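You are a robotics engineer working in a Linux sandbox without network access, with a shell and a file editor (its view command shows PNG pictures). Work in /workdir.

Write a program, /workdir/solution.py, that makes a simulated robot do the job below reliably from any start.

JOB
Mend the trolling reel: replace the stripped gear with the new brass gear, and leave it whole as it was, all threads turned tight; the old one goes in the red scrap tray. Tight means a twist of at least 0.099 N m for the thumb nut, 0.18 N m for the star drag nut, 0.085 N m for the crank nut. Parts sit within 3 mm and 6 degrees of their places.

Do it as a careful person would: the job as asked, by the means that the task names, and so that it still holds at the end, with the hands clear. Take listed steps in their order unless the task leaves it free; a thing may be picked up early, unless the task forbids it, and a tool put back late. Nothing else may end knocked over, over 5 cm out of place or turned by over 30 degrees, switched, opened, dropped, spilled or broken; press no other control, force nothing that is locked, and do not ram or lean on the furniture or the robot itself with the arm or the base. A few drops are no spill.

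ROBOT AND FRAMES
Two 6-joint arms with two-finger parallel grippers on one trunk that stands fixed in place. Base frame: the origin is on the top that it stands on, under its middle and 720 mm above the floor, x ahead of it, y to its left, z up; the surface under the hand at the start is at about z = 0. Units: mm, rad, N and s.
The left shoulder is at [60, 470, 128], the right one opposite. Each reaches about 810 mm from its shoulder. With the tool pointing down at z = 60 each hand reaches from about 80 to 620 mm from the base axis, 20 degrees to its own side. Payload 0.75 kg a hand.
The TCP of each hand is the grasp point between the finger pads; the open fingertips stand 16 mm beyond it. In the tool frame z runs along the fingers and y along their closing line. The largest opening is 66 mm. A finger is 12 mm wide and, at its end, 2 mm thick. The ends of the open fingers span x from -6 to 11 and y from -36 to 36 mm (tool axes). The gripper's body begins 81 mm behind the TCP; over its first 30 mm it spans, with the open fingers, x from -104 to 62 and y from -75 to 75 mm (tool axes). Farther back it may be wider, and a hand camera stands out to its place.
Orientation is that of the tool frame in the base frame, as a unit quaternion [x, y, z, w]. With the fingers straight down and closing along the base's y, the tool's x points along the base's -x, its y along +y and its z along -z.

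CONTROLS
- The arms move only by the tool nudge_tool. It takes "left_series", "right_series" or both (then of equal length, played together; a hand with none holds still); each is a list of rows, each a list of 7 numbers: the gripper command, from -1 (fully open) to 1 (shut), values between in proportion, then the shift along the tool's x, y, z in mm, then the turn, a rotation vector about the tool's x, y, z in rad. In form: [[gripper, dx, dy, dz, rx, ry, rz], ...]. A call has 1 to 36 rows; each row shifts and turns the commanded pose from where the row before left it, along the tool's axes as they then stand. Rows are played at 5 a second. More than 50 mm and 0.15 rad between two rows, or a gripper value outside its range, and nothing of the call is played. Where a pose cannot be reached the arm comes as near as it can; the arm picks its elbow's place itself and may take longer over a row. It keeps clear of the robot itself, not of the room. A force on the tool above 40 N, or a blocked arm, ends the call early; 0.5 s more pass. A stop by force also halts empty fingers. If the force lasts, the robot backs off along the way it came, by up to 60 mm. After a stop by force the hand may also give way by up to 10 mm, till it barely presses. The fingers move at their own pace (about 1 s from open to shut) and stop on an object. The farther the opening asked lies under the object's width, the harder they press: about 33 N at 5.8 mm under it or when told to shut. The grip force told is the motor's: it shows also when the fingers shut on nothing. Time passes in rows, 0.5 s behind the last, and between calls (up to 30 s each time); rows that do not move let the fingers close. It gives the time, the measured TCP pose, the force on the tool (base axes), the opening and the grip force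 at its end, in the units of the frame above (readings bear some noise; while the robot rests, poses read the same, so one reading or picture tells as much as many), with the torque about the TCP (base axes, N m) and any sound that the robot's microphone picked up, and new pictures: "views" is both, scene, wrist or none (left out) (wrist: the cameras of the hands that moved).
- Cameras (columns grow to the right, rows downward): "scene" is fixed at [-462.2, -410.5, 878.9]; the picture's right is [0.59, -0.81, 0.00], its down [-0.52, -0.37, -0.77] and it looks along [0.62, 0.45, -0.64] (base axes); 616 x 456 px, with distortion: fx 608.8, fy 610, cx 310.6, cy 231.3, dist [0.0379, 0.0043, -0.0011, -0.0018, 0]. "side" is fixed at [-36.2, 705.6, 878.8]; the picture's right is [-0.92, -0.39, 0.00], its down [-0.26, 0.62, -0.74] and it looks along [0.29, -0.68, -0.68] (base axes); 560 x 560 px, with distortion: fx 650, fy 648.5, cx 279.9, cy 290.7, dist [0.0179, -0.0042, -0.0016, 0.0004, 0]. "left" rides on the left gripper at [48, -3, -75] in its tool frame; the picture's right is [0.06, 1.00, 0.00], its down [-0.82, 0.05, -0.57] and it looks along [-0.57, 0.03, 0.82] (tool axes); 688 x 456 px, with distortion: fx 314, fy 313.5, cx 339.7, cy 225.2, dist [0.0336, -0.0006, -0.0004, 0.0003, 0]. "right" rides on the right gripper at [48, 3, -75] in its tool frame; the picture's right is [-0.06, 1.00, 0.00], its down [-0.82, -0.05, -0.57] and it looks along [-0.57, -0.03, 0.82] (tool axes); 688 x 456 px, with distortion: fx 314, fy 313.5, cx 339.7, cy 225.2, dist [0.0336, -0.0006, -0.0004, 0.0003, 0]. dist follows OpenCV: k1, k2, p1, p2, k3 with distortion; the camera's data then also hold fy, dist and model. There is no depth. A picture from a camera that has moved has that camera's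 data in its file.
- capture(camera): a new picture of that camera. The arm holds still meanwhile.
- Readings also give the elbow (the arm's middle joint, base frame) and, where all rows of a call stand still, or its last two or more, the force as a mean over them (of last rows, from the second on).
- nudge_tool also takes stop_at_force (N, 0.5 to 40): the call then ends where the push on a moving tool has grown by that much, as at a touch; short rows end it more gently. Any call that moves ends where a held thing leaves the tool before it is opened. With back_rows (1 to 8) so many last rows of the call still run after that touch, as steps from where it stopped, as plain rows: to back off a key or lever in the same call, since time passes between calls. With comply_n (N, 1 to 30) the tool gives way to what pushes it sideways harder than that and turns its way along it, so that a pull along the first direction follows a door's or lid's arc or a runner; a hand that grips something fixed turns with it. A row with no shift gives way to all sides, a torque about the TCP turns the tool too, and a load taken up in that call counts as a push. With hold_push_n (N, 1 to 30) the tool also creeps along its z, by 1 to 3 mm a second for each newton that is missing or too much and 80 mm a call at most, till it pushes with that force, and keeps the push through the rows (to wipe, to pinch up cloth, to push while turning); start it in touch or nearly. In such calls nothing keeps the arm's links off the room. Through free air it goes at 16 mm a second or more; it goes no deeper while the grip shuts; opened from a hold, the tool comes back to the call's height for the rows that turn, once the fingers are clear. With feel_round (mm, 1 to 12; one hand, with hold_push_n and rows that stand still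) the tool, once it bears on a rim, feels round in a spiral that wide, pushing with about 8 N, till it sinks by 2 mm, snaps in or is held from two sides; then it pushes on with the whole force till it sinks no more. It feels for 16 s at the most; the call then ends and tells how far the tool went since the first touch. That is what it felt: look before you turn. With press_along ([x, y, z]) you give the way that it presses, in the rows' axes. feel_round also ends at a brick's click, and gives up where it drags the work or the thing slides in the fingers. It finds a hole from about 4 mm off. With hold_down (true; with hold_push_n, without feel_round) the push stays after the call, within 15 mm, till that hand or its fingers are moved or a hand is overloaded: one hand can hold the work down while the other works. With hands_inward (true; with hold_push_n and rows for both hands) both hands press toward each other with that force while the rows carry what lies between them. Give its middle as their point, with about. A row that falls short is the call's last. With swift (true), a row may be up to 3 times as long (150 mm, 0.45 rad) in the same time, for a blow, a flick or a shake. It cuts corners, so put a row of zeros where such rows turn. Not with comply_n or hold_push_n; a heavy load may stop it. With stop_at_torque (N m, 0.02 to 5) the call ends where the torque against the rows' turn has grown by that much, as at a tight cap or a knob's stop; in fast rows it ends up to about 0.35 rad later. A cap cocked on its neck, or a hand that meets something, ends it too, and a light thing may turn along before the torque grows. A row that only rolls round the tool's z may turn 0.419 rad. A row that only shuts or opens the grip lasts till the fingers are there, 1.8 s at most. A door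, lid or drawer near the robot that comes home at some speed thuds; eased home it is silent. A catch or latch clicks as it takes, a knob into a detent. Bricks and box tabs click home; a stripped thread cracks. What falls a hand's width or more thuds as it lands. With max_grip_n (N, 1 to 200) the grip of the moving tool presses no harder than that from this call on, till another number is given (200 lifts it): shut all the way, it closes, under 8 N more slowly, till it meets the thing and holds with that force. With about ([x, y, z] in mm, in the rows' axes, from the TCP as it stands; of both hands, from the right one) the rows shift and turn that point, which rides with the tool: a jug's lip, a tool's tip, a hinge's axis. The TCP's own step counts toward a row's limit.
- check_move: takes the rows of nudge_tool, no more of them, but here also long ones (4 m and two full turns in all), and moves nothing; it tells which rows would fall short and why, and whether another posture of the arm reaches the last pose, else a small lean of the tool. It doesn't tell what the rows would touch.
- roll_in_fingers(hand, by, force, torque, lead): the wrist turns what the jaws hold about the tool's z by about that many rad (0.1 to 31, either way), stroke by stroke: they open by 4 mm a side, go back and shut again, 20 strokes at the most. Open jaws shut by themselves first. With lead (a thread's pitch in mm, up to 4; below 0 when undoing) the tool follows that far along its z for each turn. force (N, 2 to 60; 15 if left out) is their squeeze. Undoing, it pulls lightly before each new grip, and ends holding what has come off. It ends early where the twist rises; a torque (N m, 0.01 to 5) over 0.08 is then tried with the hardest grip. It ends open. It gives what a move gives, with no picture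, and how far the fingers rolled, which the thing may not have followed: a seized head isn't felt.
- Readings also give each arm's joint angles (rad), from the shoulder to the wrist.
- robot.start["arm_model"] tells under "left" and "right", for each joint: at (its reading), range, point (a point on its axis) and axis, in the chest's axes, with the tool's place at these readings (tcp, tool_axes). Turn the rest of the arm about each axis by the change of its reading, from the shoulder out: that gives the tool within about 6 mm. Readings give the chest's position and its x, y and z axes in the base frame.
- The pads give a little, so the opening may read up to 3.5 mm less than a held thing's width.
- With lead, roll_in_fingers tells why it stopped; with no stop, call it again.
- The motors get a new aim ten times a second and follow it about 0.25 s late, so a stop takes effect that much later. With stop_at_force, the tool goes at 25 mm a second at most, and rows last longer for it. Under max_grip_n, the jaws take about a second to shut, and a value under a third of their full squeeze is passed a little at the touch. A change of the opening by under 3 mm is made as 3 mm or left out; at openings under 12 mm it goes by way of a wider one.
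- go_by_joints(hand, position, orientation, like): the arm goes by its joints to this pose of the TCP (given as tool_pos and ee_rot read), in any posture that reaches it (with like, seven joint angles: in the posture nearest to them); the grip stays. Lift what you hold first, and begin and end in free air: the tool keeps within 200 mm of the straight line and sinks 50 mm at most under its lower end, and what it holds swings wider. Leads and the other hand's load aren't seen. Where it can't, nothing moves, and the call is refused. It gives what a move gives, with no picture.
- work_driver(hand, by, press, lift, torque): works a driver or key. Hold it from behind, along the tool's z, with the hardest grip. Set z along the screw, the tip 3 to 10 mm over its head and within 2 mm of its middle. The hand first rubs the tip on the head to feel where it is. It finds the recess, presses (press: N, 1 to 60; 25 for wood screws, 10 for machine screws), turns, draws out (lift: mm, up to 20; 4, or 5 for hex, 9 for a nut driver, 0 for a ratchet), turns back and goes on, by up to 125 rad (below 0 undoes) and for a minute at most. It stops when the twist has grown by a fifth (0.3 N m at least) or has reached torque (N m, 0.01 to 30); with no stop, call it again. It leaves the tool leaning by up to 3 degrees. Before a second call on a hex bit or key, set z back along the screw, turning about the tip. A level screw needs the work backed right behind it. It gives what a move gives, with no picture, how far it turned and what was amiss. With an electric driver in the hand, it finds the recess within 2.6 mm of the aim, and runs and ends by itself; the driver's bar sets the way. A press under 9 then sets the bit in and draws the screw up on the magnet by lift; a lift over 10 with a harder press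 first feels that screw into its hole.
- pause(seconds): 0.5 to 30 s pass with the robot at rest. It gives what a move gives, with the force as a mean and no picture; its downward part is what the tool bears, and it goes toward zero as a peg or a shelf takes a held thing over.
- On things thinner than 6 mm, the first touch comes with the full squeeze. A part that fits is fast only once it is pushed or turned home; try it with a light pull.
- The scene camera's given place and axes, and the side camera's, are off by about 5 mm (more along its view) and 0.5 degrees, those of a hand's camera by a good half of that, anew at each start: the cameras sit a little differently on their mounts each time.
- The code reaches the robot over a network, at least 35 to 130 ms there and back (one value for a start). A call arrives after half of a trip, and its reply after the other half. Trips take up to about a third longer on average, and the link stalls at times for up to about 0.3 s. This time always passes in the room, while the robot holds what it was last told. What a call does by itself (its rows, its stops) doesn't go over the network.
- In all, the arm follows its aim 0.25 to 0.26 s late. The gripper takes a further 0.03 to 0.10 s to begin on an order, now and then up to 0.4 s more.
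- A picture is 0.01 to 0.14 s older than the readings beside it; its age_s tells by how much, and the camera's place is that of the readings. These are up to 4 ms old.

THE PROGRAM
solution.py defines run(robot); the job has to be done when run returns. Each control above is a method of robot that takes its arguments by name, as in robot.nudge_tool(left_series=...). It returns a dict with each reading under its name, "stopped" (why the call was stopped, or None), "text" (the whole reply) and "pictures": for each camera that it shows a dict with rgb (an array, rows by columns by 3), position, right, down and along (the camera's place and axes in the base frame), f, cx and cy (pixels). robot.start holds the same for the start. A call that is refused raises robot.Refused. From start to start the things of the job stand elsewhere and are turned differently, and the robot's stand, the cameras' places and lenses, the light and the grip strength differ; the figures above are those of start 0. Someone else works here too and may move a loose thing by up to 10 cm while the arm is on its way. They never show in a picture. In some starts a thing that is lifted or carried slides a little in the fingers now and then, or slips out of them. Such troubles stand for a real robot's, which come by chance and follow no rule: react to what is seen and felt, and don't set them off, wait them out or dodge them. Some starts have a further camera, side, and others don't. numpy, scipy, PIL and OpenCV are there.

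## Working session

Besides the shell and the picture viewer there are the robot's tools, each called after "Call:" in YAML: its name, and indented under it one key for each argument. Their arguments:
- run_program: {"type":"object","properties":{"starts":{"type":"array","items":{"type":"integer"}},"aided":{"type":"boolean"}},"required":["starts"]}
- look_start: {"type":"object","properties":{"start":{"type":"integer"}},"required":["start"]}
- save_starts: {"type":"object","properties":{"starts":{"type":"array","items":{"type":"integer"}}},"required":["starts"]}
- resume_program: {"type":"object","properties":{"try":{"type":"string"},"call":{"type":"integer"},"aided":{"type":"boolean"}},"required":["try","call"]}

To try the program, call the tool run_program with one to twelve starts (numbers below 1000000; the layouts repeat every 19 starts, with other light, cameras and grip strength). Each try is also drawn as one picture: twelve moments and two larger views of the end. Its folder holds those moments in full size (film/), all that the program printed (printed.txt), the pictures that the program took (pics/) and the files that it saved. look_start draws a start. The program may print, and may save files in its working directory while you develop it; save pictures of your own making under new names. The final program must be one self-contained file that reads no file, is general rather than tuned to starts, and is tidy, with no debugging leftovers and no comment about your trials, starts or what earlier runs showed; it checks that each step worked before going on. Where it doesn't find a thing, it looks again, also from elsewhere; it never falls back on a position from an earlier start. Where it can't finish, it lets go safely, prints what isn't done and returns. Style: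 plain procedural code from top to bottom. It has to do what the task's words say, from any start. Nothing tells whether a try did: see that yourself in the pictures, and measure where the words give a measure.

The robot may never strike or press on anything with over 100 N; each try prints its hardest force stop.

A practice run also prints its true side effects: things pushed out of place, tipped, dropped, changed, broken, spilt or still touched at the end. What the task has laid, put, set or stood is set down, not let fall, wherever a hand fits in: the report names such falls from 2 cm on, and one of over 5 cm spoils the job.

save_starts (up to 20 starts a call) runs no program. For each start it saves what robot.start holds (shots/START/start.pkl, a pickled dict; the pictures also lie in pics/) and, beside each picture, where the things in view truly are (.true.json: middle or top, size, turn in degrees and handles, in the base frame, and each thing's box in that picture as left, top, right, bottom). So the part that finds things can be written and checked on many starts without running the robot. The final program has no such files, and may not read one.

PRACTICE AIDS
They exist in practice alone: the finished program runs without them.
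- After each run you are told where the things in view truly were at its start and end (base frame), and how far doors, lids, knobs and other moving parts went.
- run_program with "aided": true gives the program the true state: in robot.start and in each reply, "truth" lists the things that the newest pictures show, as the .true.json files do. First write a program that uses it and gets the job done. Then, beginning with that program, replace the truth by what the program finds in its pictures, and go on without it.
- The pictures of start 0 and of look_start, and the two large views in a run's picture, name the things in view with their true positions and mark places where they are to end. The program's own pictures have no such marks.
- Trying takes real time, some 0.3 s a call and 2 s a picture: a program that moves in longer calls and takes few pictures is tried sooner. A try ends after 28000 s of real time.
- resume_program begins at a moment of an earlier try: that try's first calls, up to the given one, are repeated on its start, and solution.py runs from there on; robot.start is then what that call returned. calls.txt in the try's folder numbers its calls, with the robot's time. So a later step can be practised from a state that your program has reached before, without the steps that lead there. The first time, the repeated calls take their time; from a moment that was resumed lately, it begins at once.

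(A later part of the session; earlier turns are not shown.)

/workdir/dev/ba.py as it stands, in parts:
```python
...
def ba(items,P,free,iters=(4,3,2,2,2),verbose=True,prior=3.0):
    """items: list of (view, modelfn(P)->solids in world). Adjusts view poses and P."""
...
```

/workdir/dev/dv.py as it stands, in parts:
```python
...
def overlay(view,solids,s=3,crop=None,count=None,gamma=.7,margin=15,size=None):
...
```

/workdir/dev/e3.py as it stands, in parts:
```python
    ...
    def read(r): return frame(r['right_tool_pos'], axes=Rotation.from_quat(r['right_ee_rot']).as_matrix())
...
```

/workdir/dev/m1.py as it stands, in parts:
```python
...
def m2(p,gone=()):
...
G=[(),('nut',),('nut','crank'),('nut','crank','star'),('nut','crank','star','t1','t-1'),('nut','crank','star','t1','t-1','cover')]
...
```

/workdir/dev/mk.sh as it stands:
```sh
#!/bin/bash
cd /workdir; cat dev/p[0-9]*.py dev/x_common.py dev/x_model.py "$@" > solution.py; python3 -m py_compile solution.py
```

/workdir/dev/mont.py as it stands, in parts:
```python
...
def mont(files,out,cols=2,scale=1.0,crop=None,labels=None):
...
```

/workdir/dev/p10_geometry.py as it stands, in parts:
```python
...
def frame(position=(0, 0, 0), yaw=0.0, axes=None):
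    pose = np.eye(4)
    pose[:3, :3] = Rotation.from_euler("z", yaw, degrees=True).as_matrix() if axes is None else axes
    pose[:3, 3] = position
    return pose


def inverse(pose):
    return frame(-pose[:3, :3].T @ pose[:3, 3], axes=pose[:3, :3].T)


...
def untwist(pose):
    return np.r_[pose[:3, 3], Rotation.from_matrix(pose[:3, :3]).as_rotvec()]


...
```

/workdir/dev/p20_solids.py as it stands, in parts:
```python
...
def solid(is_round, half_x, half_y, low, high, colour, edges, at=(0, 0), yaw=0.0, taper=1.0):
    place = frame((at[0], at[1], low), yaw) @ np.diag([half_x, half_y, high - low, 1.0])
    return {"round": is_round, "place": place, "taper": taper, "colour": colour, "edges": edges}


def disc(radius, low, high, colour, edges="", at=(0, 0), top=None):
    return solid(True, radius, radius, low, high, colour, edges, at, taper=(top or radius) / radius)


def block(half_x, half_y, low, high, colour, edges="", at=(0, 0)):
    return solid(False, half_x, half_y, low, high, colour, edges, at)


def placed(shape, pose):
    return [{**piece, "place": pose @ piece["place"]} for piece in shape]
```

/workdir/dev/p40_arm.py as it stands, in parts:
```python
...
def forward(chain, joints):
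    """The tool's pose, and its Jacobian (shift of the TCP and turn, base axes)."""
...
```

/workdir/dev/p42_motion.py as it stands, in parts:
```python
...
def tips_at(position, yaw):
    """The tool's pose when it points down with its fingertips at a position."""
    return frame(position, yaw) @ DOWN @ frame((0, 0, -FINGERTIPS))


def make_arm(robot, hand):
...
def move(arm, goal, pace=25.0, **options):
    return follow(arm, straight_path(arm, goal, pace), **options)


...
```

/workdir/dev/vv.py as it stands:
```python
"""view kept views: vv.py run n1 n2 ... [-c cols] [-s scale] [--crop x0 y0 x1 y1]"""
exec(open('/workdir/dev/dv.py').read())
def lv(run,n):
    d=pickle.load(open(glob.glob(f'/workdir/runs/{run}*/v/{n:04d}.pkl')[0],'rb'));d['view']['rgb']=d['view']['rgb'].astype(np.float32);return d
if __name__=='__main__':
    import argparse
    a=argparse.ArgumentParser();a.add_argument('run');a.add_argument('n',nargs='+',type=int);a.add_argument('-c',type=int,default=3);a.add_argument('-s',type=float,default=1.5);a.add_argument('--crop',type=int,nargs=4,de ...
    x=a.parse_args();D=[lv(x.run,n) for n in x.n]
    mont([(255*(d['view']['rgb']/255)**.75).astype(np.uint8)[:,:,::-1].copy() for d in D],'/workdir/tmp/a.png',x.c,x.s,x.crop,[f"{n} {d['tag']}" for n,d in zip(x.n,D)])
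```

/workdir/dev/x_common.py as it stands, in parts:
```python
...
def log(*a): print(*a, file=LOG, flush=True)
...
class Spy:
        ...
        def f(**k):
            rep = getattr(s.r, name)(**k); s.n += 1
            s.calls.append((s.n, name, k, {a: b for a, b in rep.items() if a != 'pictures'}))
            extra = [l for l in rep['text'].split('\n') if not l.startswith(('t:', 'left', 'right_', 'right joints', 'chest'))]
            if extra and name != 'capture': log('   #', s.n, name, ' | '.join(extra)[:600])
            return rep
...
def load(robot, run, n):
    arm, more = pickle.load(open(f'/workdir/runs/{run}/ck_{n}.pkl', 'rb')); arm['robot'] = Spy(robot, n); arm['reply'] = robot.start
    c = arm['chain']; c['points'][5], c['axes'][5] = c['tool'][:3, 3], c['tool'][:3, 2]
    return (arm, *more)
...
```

View /workdir/tmp/a.png

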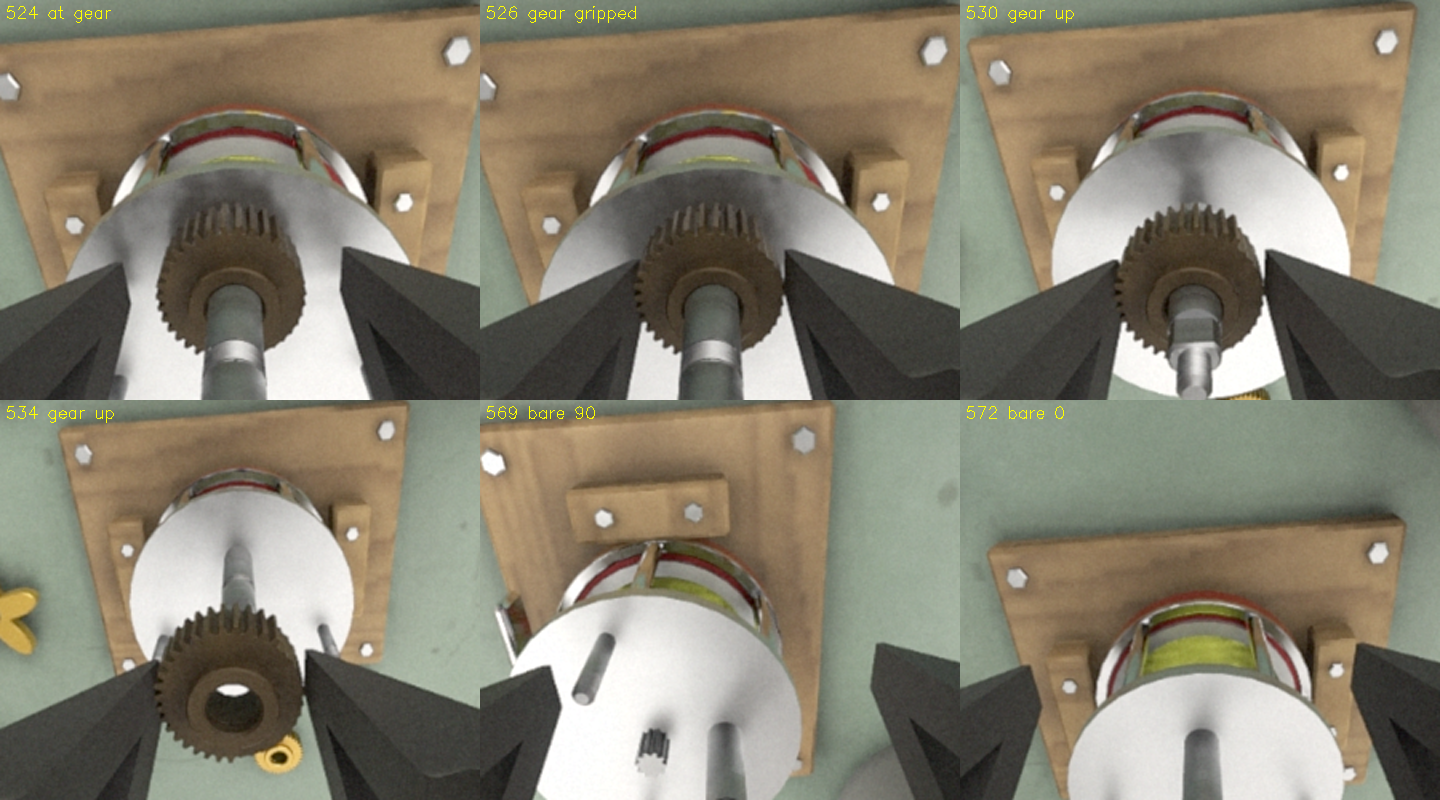

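```bash
cd /workdir && python3 dev/vv.py 019 580 583 590 593 600 603 610 613 620 623 630 633 -s 1.2 -c 4 --crop 190 10 490 290
```

```text
(no output)
```

View /workdir/tmp/a.png

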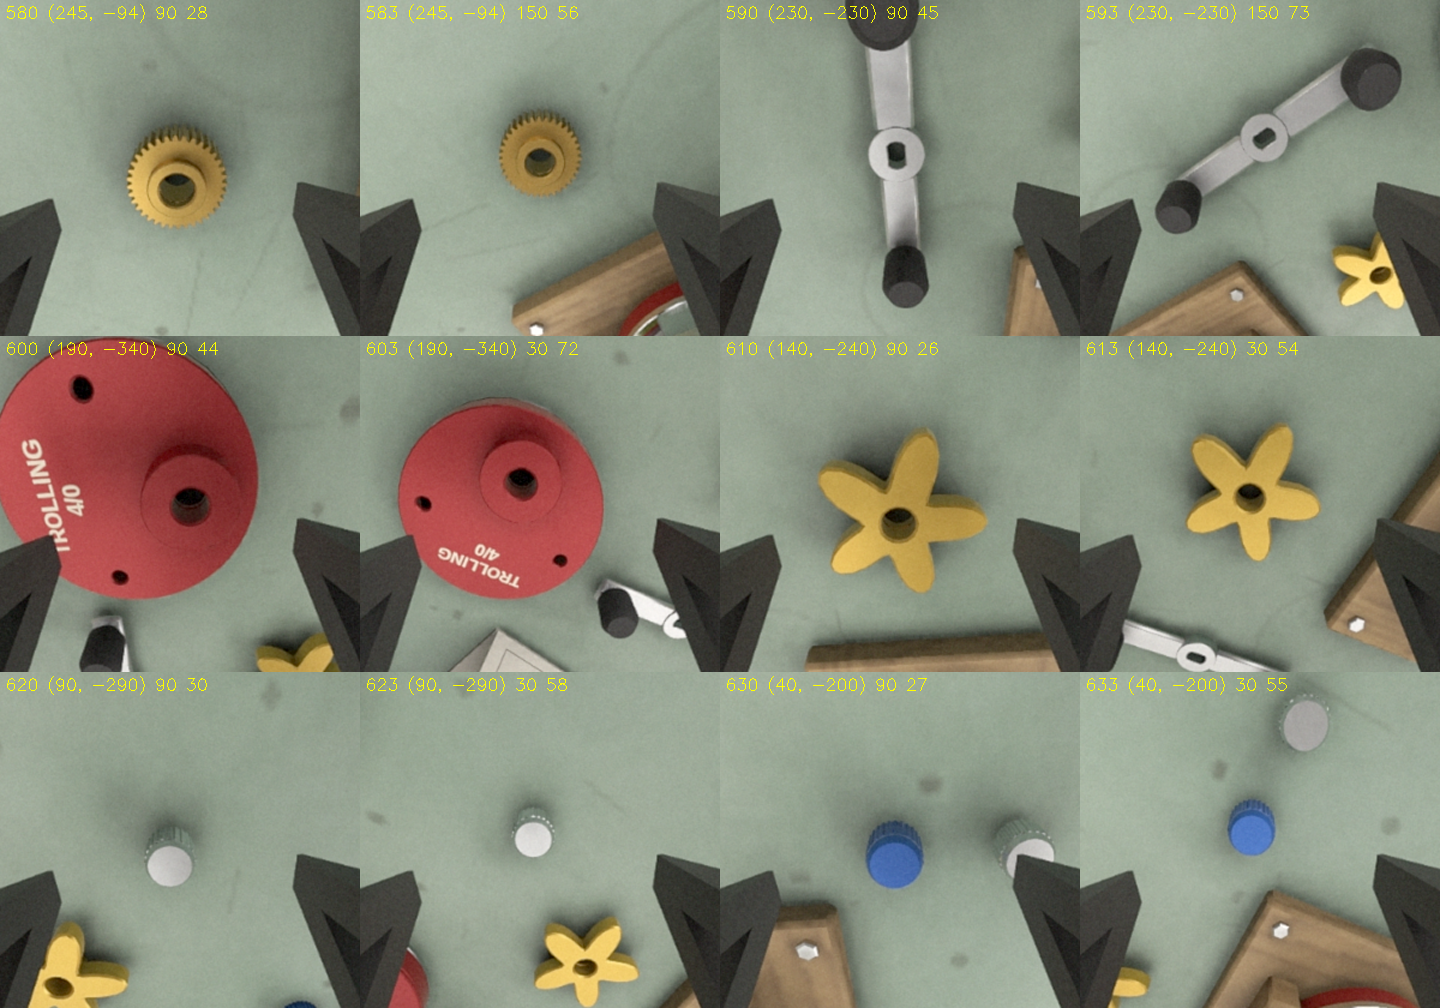

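```bash
cd /workdir
cat > dev/e15.py <<'EOF'
def run(robot):
    robot = Spy(robot); arm = make_arm(robot, 'right')
    th = {t['name']: t for t in robot.start['truth']}; c = th['reel side cover']['centre']
    move(arm, tips_at((200, -250, 324), 45))
    def rows_to(poses):
        cur = forward(arm['chain'], arm['command'])[0]; rows = []
        for p in poses:
            rows.append([-1, *untwist(inverse(cur) @ p).tolist()]); cur = p
        return rows
    first = True
    for name, p in (('shaft149', (c[0] - 20, c[1], 149)), ('shaft106', (c[0] - 20, c[1], 106)), ('shaft88', (c[0] - 20, c[1], 88)), ('stud+', (c[0] + 8, c[1] + 31, 112)), ('stud-', (c[0] + 8, c[1] - 31, 112)), ('gear', (*th['new brass gear']['centre'][:2], 4))):
        out = []
        for yaw in range(-75, 260, 15):
            try:
                r = robot.r.check_move(right_series=rows_to([tips_at((200, -250, 324), (yaw + 45) / 2), tips_at((200, -250, 324), yaw), tips_at((p[0] + 60, p[1] - 120, p[2] + 100), yaw), tips_at((p[0], p[1], p[2] + 30), yaw), tips_at(p, yaw)]))
                if first: log({k: v for k, v in r.items()}); first = False
                log(name, yaw, r['text'][:400].replace('\n', ' | '))
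            except robot.Refused as e: log(name, yaw, 'REF', str(e)[:200])
EOF
dev/mk.sh dev/e15.py
```

```text
(no output)
```

Call:
run_program:
  starts: [9]
  aided: true

```text
start 9: the program ran to its end; ended at 20 s after 139 calls; force stops 0; side effects: none; picture: runs/020_start9/film.png
truly, at the start (base frame, mm): new brass gear middle [16.0, -96.0, 8.0], turned 19.0 degrees; reel side cover middle [125.0, -10.0, 100.0], turned -90.0 degrees; reel crank middle [105.0, -10.0, 154.0], turned -90.0 degrees; thumb nut middle [133.0, 21.0, 113.0], turned -90.0 degrees; thumb nut middle [133.0, -41.0, 113.0], turned -90.0 degrees; star drag nut middle [105.0, -12.0, 123.0], turned -90.0 degrees; crank nut middle [105.0, -10.0, 153.0], turned -90.0 degrees; red scrap tray top [39.0, 210.0, 4.0], turned -90.0 degrees; reel leaflet middle [326.0, -116.0, 133.0], turned -92.0 degrees; red scrap tray middle [39.0, 210.0, 13.0], turned -90.0 degrees
truly, at the end (base frame, mm): new brass gear middle [16.0, -96.0, 8.0], turned 19.0 degrees; reel side cover middle [125.0, -10.0, 100.0], turned -90.0 degrees; reel crank middle [105.0, -10.0, 154.0], turned -90.0 degrees; thumb nut middle [133.0, 21.0, 113.0], turned -90.0 degrees; thumb nut middle [133.0, -41.0, 113.0], turned -90.0 degrees; star drag nut middle [105.0, -12.0, 123.0], turned -90.0 degrees; crank nut middle [105.0, -10.0, 153.0], turned -90.0 degrees; red scrap tray top [39.0, 210.0, 4.0], turned -90.0 degrees; reel leaflet middle [326.0, -116.0, 133.0], turned -92.0 degrees; red scrap tray middle [39.0, 210.0, 13.0], turned -90.0 degrees
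```

```bash
cd /workdir && head -c 1500 runs/020_start9/log.txt; echo; python3 - <<'EOF'
import re,collections
L=open('/workdir/runs/020_start9/log.txt').read().split('\n')[1:]
last=None
for l in L:
    p=l.split(' ',2)
    if len(p)<3: continue
    key=(p[0],re.sub(r'[-\d.]+','#',p[2]))
    if key!=last: print(l[:330])
    last=key
EOF
```

```text
{'stopped': None, 'text': 'every row is in reach', 'every row is in reach': '', 'truth': [{'name': 'new brass gear', 'centre': [16.0, -96.0, 8.0], 'size': [30.0, 30.0, 16.0], 'yaw': 19.0, 'tilt': 0, 'foot_top_z': [0.0, 16.0]}, {'name': 'reel side cover', 'centre': [125.0, -10.0, 100.0], 'size': [84.0, 84.0, 32.0], 'yaw': -90.0, 'tilt': 0, 'foot_top_z': [84.0, 116.0]}, {'name': 'reel crank', 'centre': [105.0, -10.0, 154.0], 'size': [106.0, 20.0, 33.0], 'yaw': -90.0, 'tilt': 0, 'foot_top_z': [137.0, 170.0]}, {'name': 'thumb nut', 'centre': [133.0, 21.0, 113.0], 'size': [16.0, 16.0, 18.0], 'yaw': -90.0, 'tilt': 0, 'foot_top_z': [104.0, 122.0]}, {'name': 'thumb nut', 'centre': [133.0, -41.0, 113.0], 'size': [16.0, 16.0, 18.0], 'yaw': -90.0, 'tilt': 0, 'foot_top_z': [104.0, 122.0]}, {'name': 'star drag nut', 'centre': [105.0, -12.0, 123.0], 'size': [49.0, 52.0, 14.0], 'yaw': -90.0, 'tilt': 0, 'foot_top_z': [116.0, 130.0]}, {'name': 'crank nut', 'centre': [105.0, -10.0, 153.0], 'size': [18.0, 18.0, 15.0], 'yaw': -90.0, 'tilt': 0, 'foot_top_z': [145.0, 160.0]}, {'name': 'red scrap tray', 'top': [39.0, 210.0, 4.0], 'size': [100.0, 74.0], 'yaw': -90.0}, {'name': 'reel leaflet', 'centre': [326.0, -116.0, 133.0], 'size': [420.0, 193.0, 265.0], 'yaw': -92.0, 'tilt': 0, 'foot_top_z': [0.0, 265.0]}, {'name': 'red scrap tray', 'centre': [39.0, 210.0, 13.0], 'size': [110.0, 84.0, 26.0], 'yaw': -90.0, 'tilt': 0, 'foot_top_z': [0.0, 26.0]}],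 'pictures': {}}
shaft149 -75 every row is in reach
s
shaft149 -75 every row is in reach
shaft149 240 right hand would fall short: row 2 (row 2: joint 6 at its end (1 is at the shoulder); short by 1.0 mm and 0.122 rad; another posture of the arm reaches the last pose)
shaft149 255 right hand would fall short: row 2, 3, 4 (row 2: joint 6 at its end (1 is at the shoulder); short by 2.0 mm and 0.384 rad; another posture of the arm reaches the last pose)
shaft106 -75 every row is in reach
shaft106 240 right hand would fall short: row 2, 3 (row 2: joint 6 at its end (1 is at the shoulder); short by 1.0 mm and 0.122 rad; another posture of the arm reaches the last pose)
shaft106 255 right hand would fall short: row 2, 3, 4 (row 2: joint 6 at its end (1 is at the shoulder); short by 2.0 mm and 0.384 rad; another posture of the arm reaches the last pose)
shaft88 -75 every row is in reach
shaft88 240 right hand would fall short: row 2, 3 (row 2: joint 6 at its end (1 is at the shoulder); short by 1.0 mm and 0.122 rad; another posture of the arm reaches the last pose)
shaft88 255 right hand would fall short: row 2, 3, 4 (row 2: joint 6 at its end (1 is at the shoulder); short by 2.0 mm and 0.384 rad; another posture of the arm reaches the last pose)
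stud+ -75 every row is in reach
stud+ 240 right hand would fall short: row 2, 3 (row 2: joint 6 at its end (1 is at the shoulder); short by 1.0 mm and 0.122 rad; another posture of the arm reaches the last pose)
stud+ 255 right hand would fall short: row 2, 3, 4 (row 2: joint 6 at its end (1 is at the shoulder); short by 2.0 mm and 0.384 rad; another posture of the arm reaches the last pose)
stud- -75 every row is in reach
stud- 240 right hand would fall short: row 2, 3 (row 2: joint 6 at its end (1 is at the shoulder); short by 1.0 mm and 0.122 rad; another posture of the arm reaches the last pose)
stud- 255 right hand would fall short: row 2, 3, 4 (row 2: joint 6 at its end (1 is at the shoulder); short by 2.0 mm and 0.384 rad; another posture of the arm reaches the last pose)
gear -75 every row is in reach
gear -30 right hand would fall short: row 5 (row 5: the arm would meet the robot's body; short by 11.0 mm and 0.0 rad; no clear posture reaches the last pose from here; it does with the tool turned by [0.122, 0.227, 0.0] rad about the base axes)
gear 60 every row is in reach
gear 90 right hand would fall short: row 4, 5 (row 4: the arm would meet the robot's body; short by 11.0 mm and 0.0 rad; no clear posture reaches the last pose from here; it does with the tool turned by [0.0, 0.262, 0.0] rad about the base axes)
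gear 150 right hand would fall short: row 5 (row 5: the arm would meet the robot's body; short by 7.0 mm and 0.0 rad; no clear posture reaches the last pose from here; it does with the tool turned by [0.227, -0.122, 0.0] rad about the base axes)
gear 240 right hand would fall short: row 2, 3 (row 2: joint 6 at its end (1 is at the shoulder); short by 1.0 mm and 0.122 rad; another posture of the arm reaches the last pose)
```

```bash
cd /workdir
cat > dev/m2.py <<'EOF'
exec(open('/workdir/dev/m1.py').read().split("if __name__")[0])
P=pickle.load(open('/workdir/tmp/ba1.pkl','rb'))[0]
P.update(hubz=145,oz=116,nz=170,pz=84,hz=100,tz=122,uz=160,lz1=130,cz1=104,gz=96,ur=8.8)
def m3(p,gone=()):
    S=m2(p,gone)
    return [s for s in S if not('gear' in gone and s['colour']=='dull')]
F=[partial(m3,gone=g) for g in G+[G[-1]+('gear',)]]
sets+=[(6,'019',(560,563,566,569,572,574)),(5,'019',(513,522,524))]
items=[(lv(r,n)['view'],F[k]) for k,r,ns in sets for n in ns if n not in(386,398)]
free=[k for k in P if k not in('hubz','oz','nz','hz','uz','lz1','cz1','tz','tc','lr','lz','pz0','fx','fy','fz','z1','qr','qz','sbr','c2','dc','sa','pz')]
ba(items,P,free,(4,3,3,2,2,2,2))
pickle.dump((P,[v['pose'] for v,_ in items]),open('/workdir/tmp/ba2.pkl','wb'))
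mont([overlay(v,f(P),size=480) for v,f in [items[i] for i in (2,5,14,20,26,-6)]],'/workdir/tmp/a.png',3,1)
EOF
time python3 dev/m2.py
```

```text
Traceback (most recent call last):
  File "/workdir/dev/m2.py", line 1, in <module>
    exec(open('/workdir/dev/m1.py').read().split("if __name__")[0])
    ~~~~^^^^^^^^^^^^^^^^^^^^^^^^^^^^^^^^^^^^^^^^^^^^^^^^^^^^^^^^^^^
  File "<string>", line 2
    exec(open('/workdir/dev/vv.py').read().split("
                                                 ^
SyntaxError: unterminated string literal (detected at line 2)

real	0m0.032s
user	0m0.026s
sys	0m0.004s
```

View /workdir/tmp/a.png

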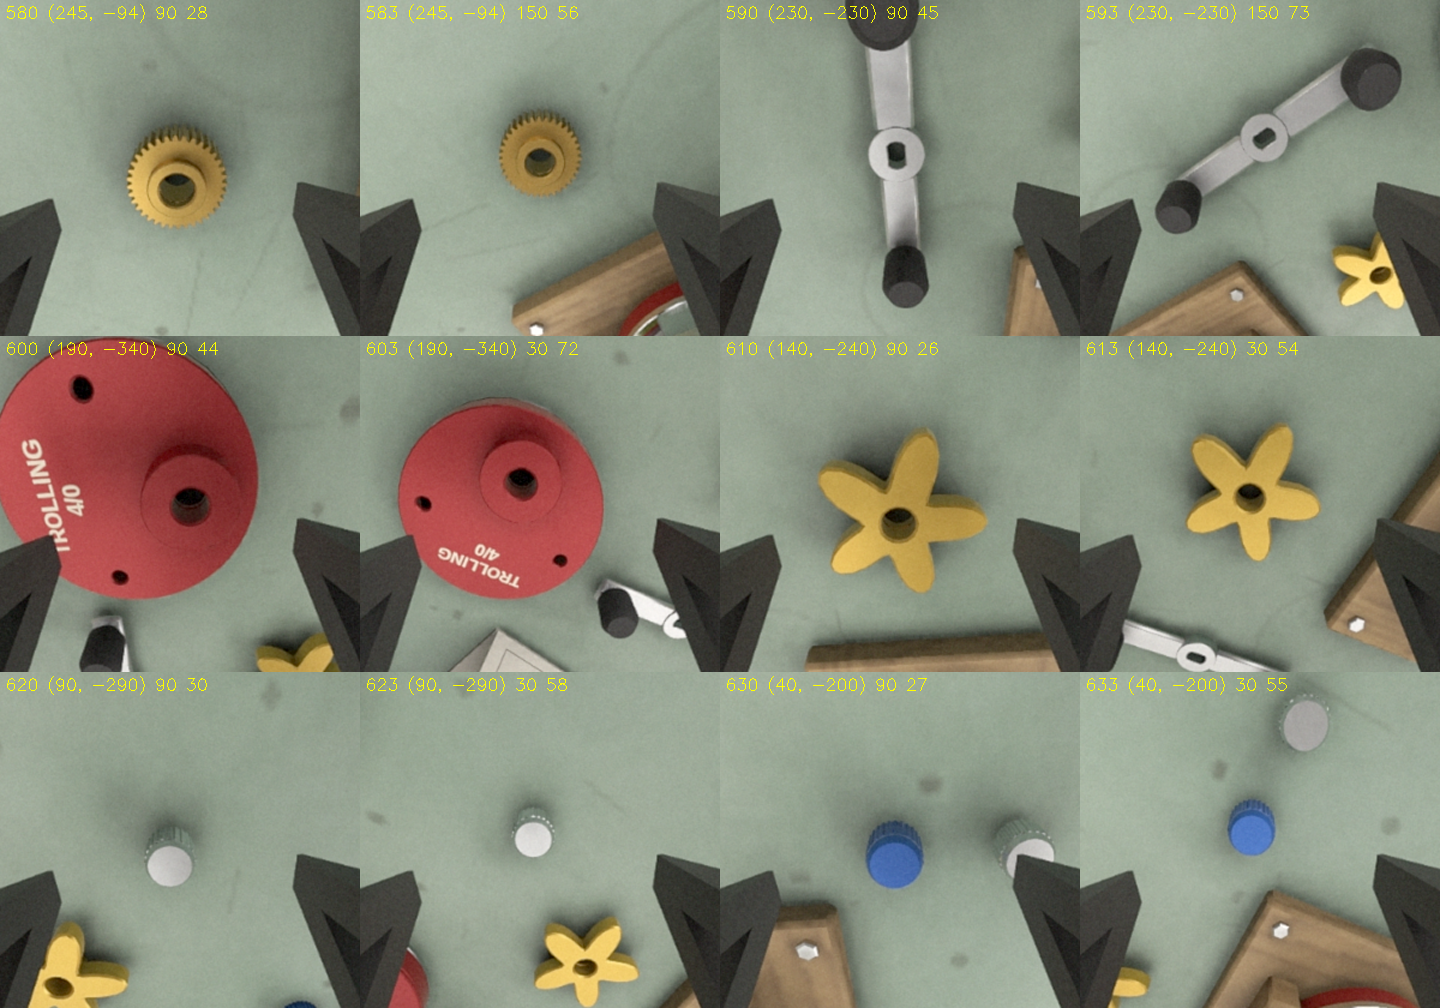

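```bash
cd /workdir && sed -i '1s/.*/exec(open("\/workdir\/dev\/m1.py").read().rsplit("if __name__",1)[0])/' dev/m2.py && time python3 dev/m2.py
```

```text
reach 4 rms 0.592 28674
reach 3 rms 0.416 28244
reach 3 rms 0.395 28417
reach 2 rms 0.307 25895
reach 2 rms 0.301 25876
reach 2 rms 0.297 25763
reach 2 rms 0.295 25908
bx=59.32 by=73.76 bz=13.82 sr=3.02 sh=3.76 sx=49.79 sy=64.44 s2r=2.39 s2h=3.07 s2x=13.95 ky=50.00 kx=24.85 kw=7.36 kz=31.08 tr=7.67(±3.0) tt=6.58 nr=8.67 nc=4.05 ny=43.84 nt=6.42 cr=41.65 cz0=88.69(±0.2) la=12.65 lb=6.08 lc=13.95 lz0=122.37 ax=7.05 az0=142.23 az1=142.23 ur=8.84 uc=2.74(±1.2) ut=7.18 or=14.66 pr=41.95 r1=4.92 r2=2.77 z2=153.66 t2=1.69 dr=2.31 dz=112.93 dt=1.35 gr=15.21 gz=95.44 hr=8.52 br=6.20 er=3.36 hubr=9.98
real	0m9.342s
user	0m17.154s
sys	0m0.693s
```

View /workdir/tmp/a.png

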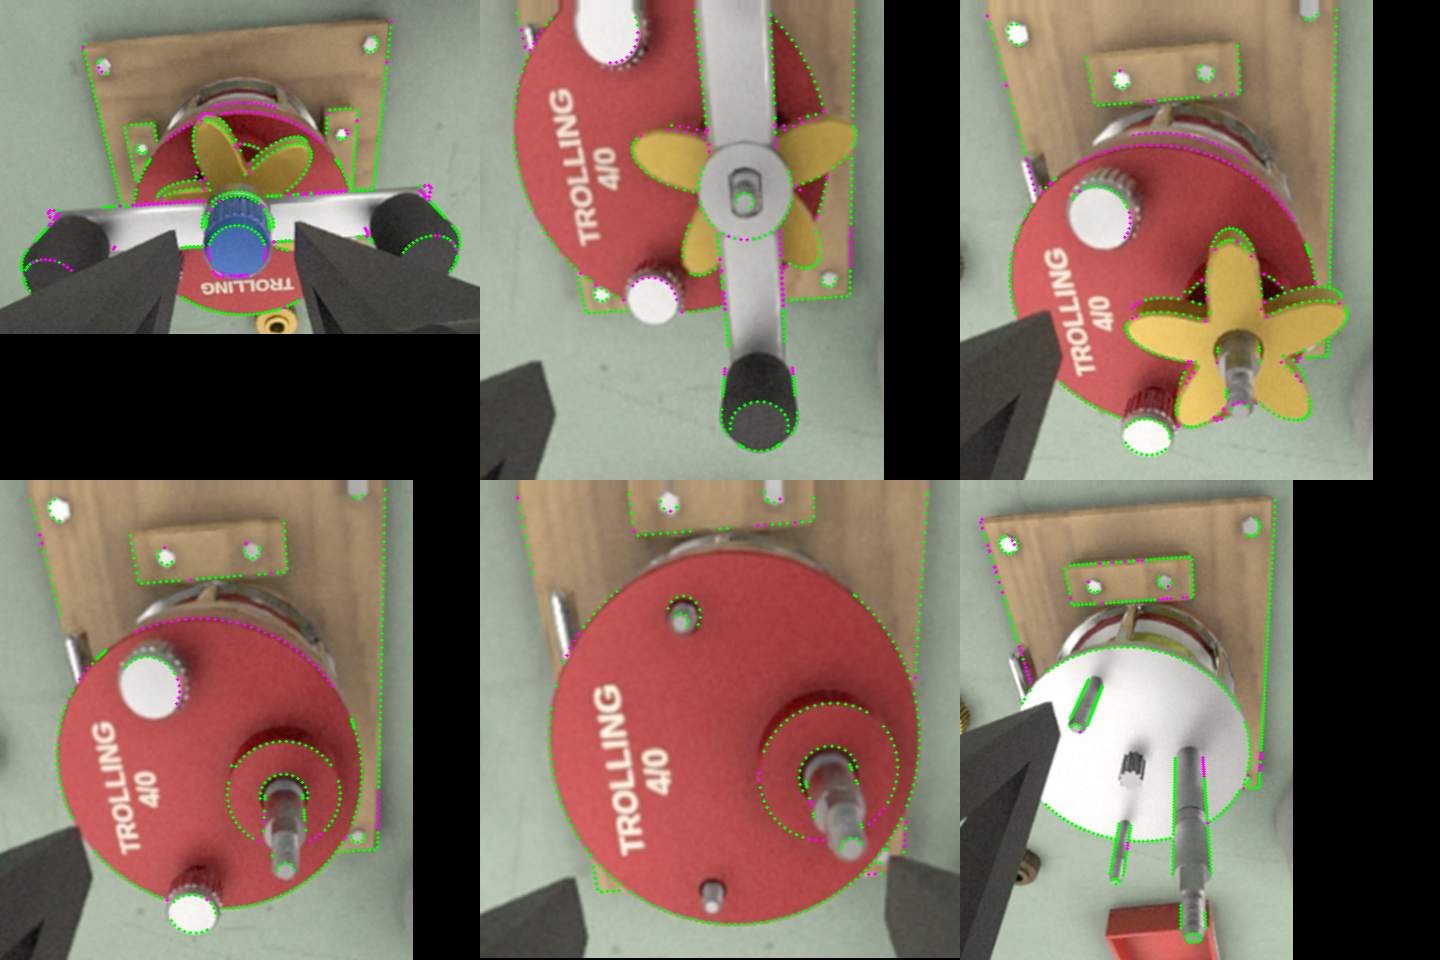

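```bash
cd /workdir && cat > dev/m3.py <<'EOF'
exec(open('/workdir/dev/ba.py').read())
exec(open('/workdir/dev/vv.py').read().split("if __name__")[0])
from functools import partial
W=frame((105,-110,0))
P=dict(bx=59.32,by=73.76,bz=13.82,sr=3.02,sh=3.76,sx=49.79,sy=64.44,s2r=2.39,s2h=3.07,s2x=13.95,ky=50,kx=24.85,kw=7.36,kz=31.08,tr=7.8,tt=6.58,tc=1.5,tz=122,nr=8.67,nc=4.05,ny=43.84,nt=6.42,nz=170,cr=41.65,cz0=90,ct=40,cz2=102,cz1=104,la=12.65,lb=6.08,lc=13.95,lz0=122.37,lz1=130,ax=7.05,ay=52,az0=139,az1=143,ur=8.84,uc=2,ut=7.18,uz=160,orr=14.66,oz=116,pr=41.95,r1=4.92,r2=2.77,z2=153.66,t2=1.69,dr=2.31,dz=112.93,dt=1.35,gr=15,gz=95.44,hr=8.52,hz=100,br=6.2,er=3.36,hubr=9.98,hubz=145,mx=20,tx=28,ty=31,ox=20,sbr=5.3,gbr=5.3)
def m3(p,gone=()):
    ox,mx=p['ox'],p['mx']
    S=[block(p['bx'],p['by'],0,p['bz'],'wood','tb',(ox,0))]
    for sx in(-1,1):
        for sy in(-1,1):
            S+=[disc(p['sr'],p['bz'],p['bz']+p['sh'],'shiny','tb',(ox+sx*p['sx'],sy*p['sy']))]
            S+=[disc(p['s2r'],p['kz'],p['kz']+p['s2h'],'shiny','tb',(ox+sx*p['s2x'],sy*p['ky']))]
    for sy in(-1,1):
        a=(p['tx'],p['ty']*sy)
        S+=[block(p['kx'],p['kw'],p['bz'],p['kz'],'wood','tb',(ox,sy*p['ky']))]
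        if f't{sy}' not in gone: S+=[disc(p['tr'],104,p['tz']-p['tc'],'shiny','',a),disc(p['tr'],p['tz']-p['tc'],p['tz'],'steel','t',a,p['tt'])]
        else: S+=[disc(p['dr'],84,p['dz']-.6,'pin','s',a),disc(p['dr'],p['dz']-.6,p['dz'],'pin','t',a,p['dt'])]
        if f't{sy}' in gone and 'cover' not in gone: S+=[disc(p['er'],104,104.05,'hole','t',a)]
        if 'crank' not in gone: S+=[disc(p['nr'],p['az1'],p['nz']-p['nc'],'black','s',(0,p['ny']*sy)),disc(p['nr'],p['nz']-p['nc'],p['nz'],'black','tbs',(0,p['ny']*sy),p['nt'])]
    S+=[disc(p['pr'],p['bz'],84,'plate','t' if 'cover' in gone else '',(mx,0)),block(3,36,45,60,'shiny','',(73,0)),block(6,11,45,60,'shiny','',(66,0))]
    S+=[disc(p['r1'],84,137,'pin','s'),block(3,4.4,137,144,'pin',''),disc(p['r2'],144,p['z2']-1,'pin','s'),disc(p['r2'],p['z2']-1,p['z2'],'pin','ts',(0,0),p['t2'])]
    if 'cover' not in gone: S+=[disc(p['cr'],p['cz0'],p['cz2'],'red','tbs',(mx,0)),disc(p['cr'],p['cz2'],p['cz1'],'red','t',(mx,0),p['ct']),disc(p['orr'],104,p['oz'],'red','tb'),disc(p['br'],p['oz'],p['oz']+.05,'hole','t')]
    else:
        S+=[disc(4.5,84,96,'pin','',(mx,0))]
        if 'gear' not in gone: S+=[disc(p['gr'],84,p['gz'],'dull','tbs'),disc(p['hr'],p['gz'],p['hz'],'dull','t')]
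    for k in range(5 if 'star' not in gone else 0):
        a=-90+72*k
        S+=[solid(True,p['la'],p['lb'],p['lz0'],p['lz1'],'gold','tb',(p['lc']*np.cos(np.radians(a)),p['lc']*np.sin(np.radians(a))),a)]
    if 'crank' not in gone: S+=[disc(p['hubr'],137,p['hubz'],'hub','t'),block(p['ax'],p['ay'],p['az0'],p['az1'],'shiny','tb')]
    if 'nut' not in gone: S+=[disc(p['ur'],145,p['uz']-p['uc'],'blue','bs'),disc(p['ur'],p['uz']-p['uc'],p['uz'],'blue','ts',(0,0),p['ut'])]
    return placed(S,W)
G=[(),('nut',),('nut','crank'),('nut','crank','star'),('nut','crank','star','t1','t-1'),('nut','crank','star','t1','t-1','cover'),('nut','crank','star','t1','t-1','cover','gear')]
F=[partial(m3,gone=g) for g in G]
sets=[(0,'008',(6,20,32,34)),(1,'011',(126,128,130)),(1,'012',(126,129)),(2,'012',(156,158,160,162,164,166,168)),(2,'013',(170,173,178)),(3,'014',(290,292,294,296,299,303)),(4,'014',(472,474,476)),(4,'015',(478,489)),(5,'015',(522,524,526,528,530,532,534,536)),(6,'019',(560,563,566,569,572,574)),(5,'019',(513,522,524))]
if __name__=='__main__':
    items=[(lv(r,n)['view'],F[k]) for k,r,ns in sets for n in ns]
    free=[k for k in P if k not in('hubz','oz','nz','hz','lz1','cz1','tc','uz','sbr','gbr')]
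    ba(items,P,free,(4,4,3,3,3,2,2,2,2))
    pickle.dump((P,[v['pose'] for v,_ in items]),open('/workdir/tmp/ba3.pkl','wb'))
    mont([overlay(v,f(P),size=480) for v,f in [items[i] for i in (2,5,14,20,26,29)]],'/workdir/tmp/a.png',3,1)
EOF
python3 dev/m3.py | tail -2
```

```text
reach 2 rms 0.287 25893
bx=59.68 by=74.14 bz=12.55 sr=3.09 sh=4.21 sx=49.93 sy=64.60 s2r=2.40 s2h=3.16 s2x=13.99 ky=50.10 kx=24.92 kw=7.39 kz=30.64 tr=7.80(±3.0) tt=6.61 tz=122.63 nr=8.67 nc=3.88 ny=43.89 nt=6.43 cr=39.67(±0.5) cz0=92.50(±1.9) ct=41.71 cz2=102.00(±3.0) la=12.67 lb=6.09 lc=13.96 lz0=122.44 ax=7.03 ay=51.69(±0.2) az0=142.29(±1.9) az1=143.01 ur=8.88 uc=2.00(±3.0) ut=7.14 orr=14.63 pr=41.90 r1=4.91 r2=2.77 z2=153.87 t2=1.69 dr=2.30 dz=113.07 dt=1.33 gr=15.18 gz=95.47 hr=8.49 br=6.16 er=3.35 hubr=10.00 mx=20.05 tx=27.93 ty=30.89 ox=20.23
```

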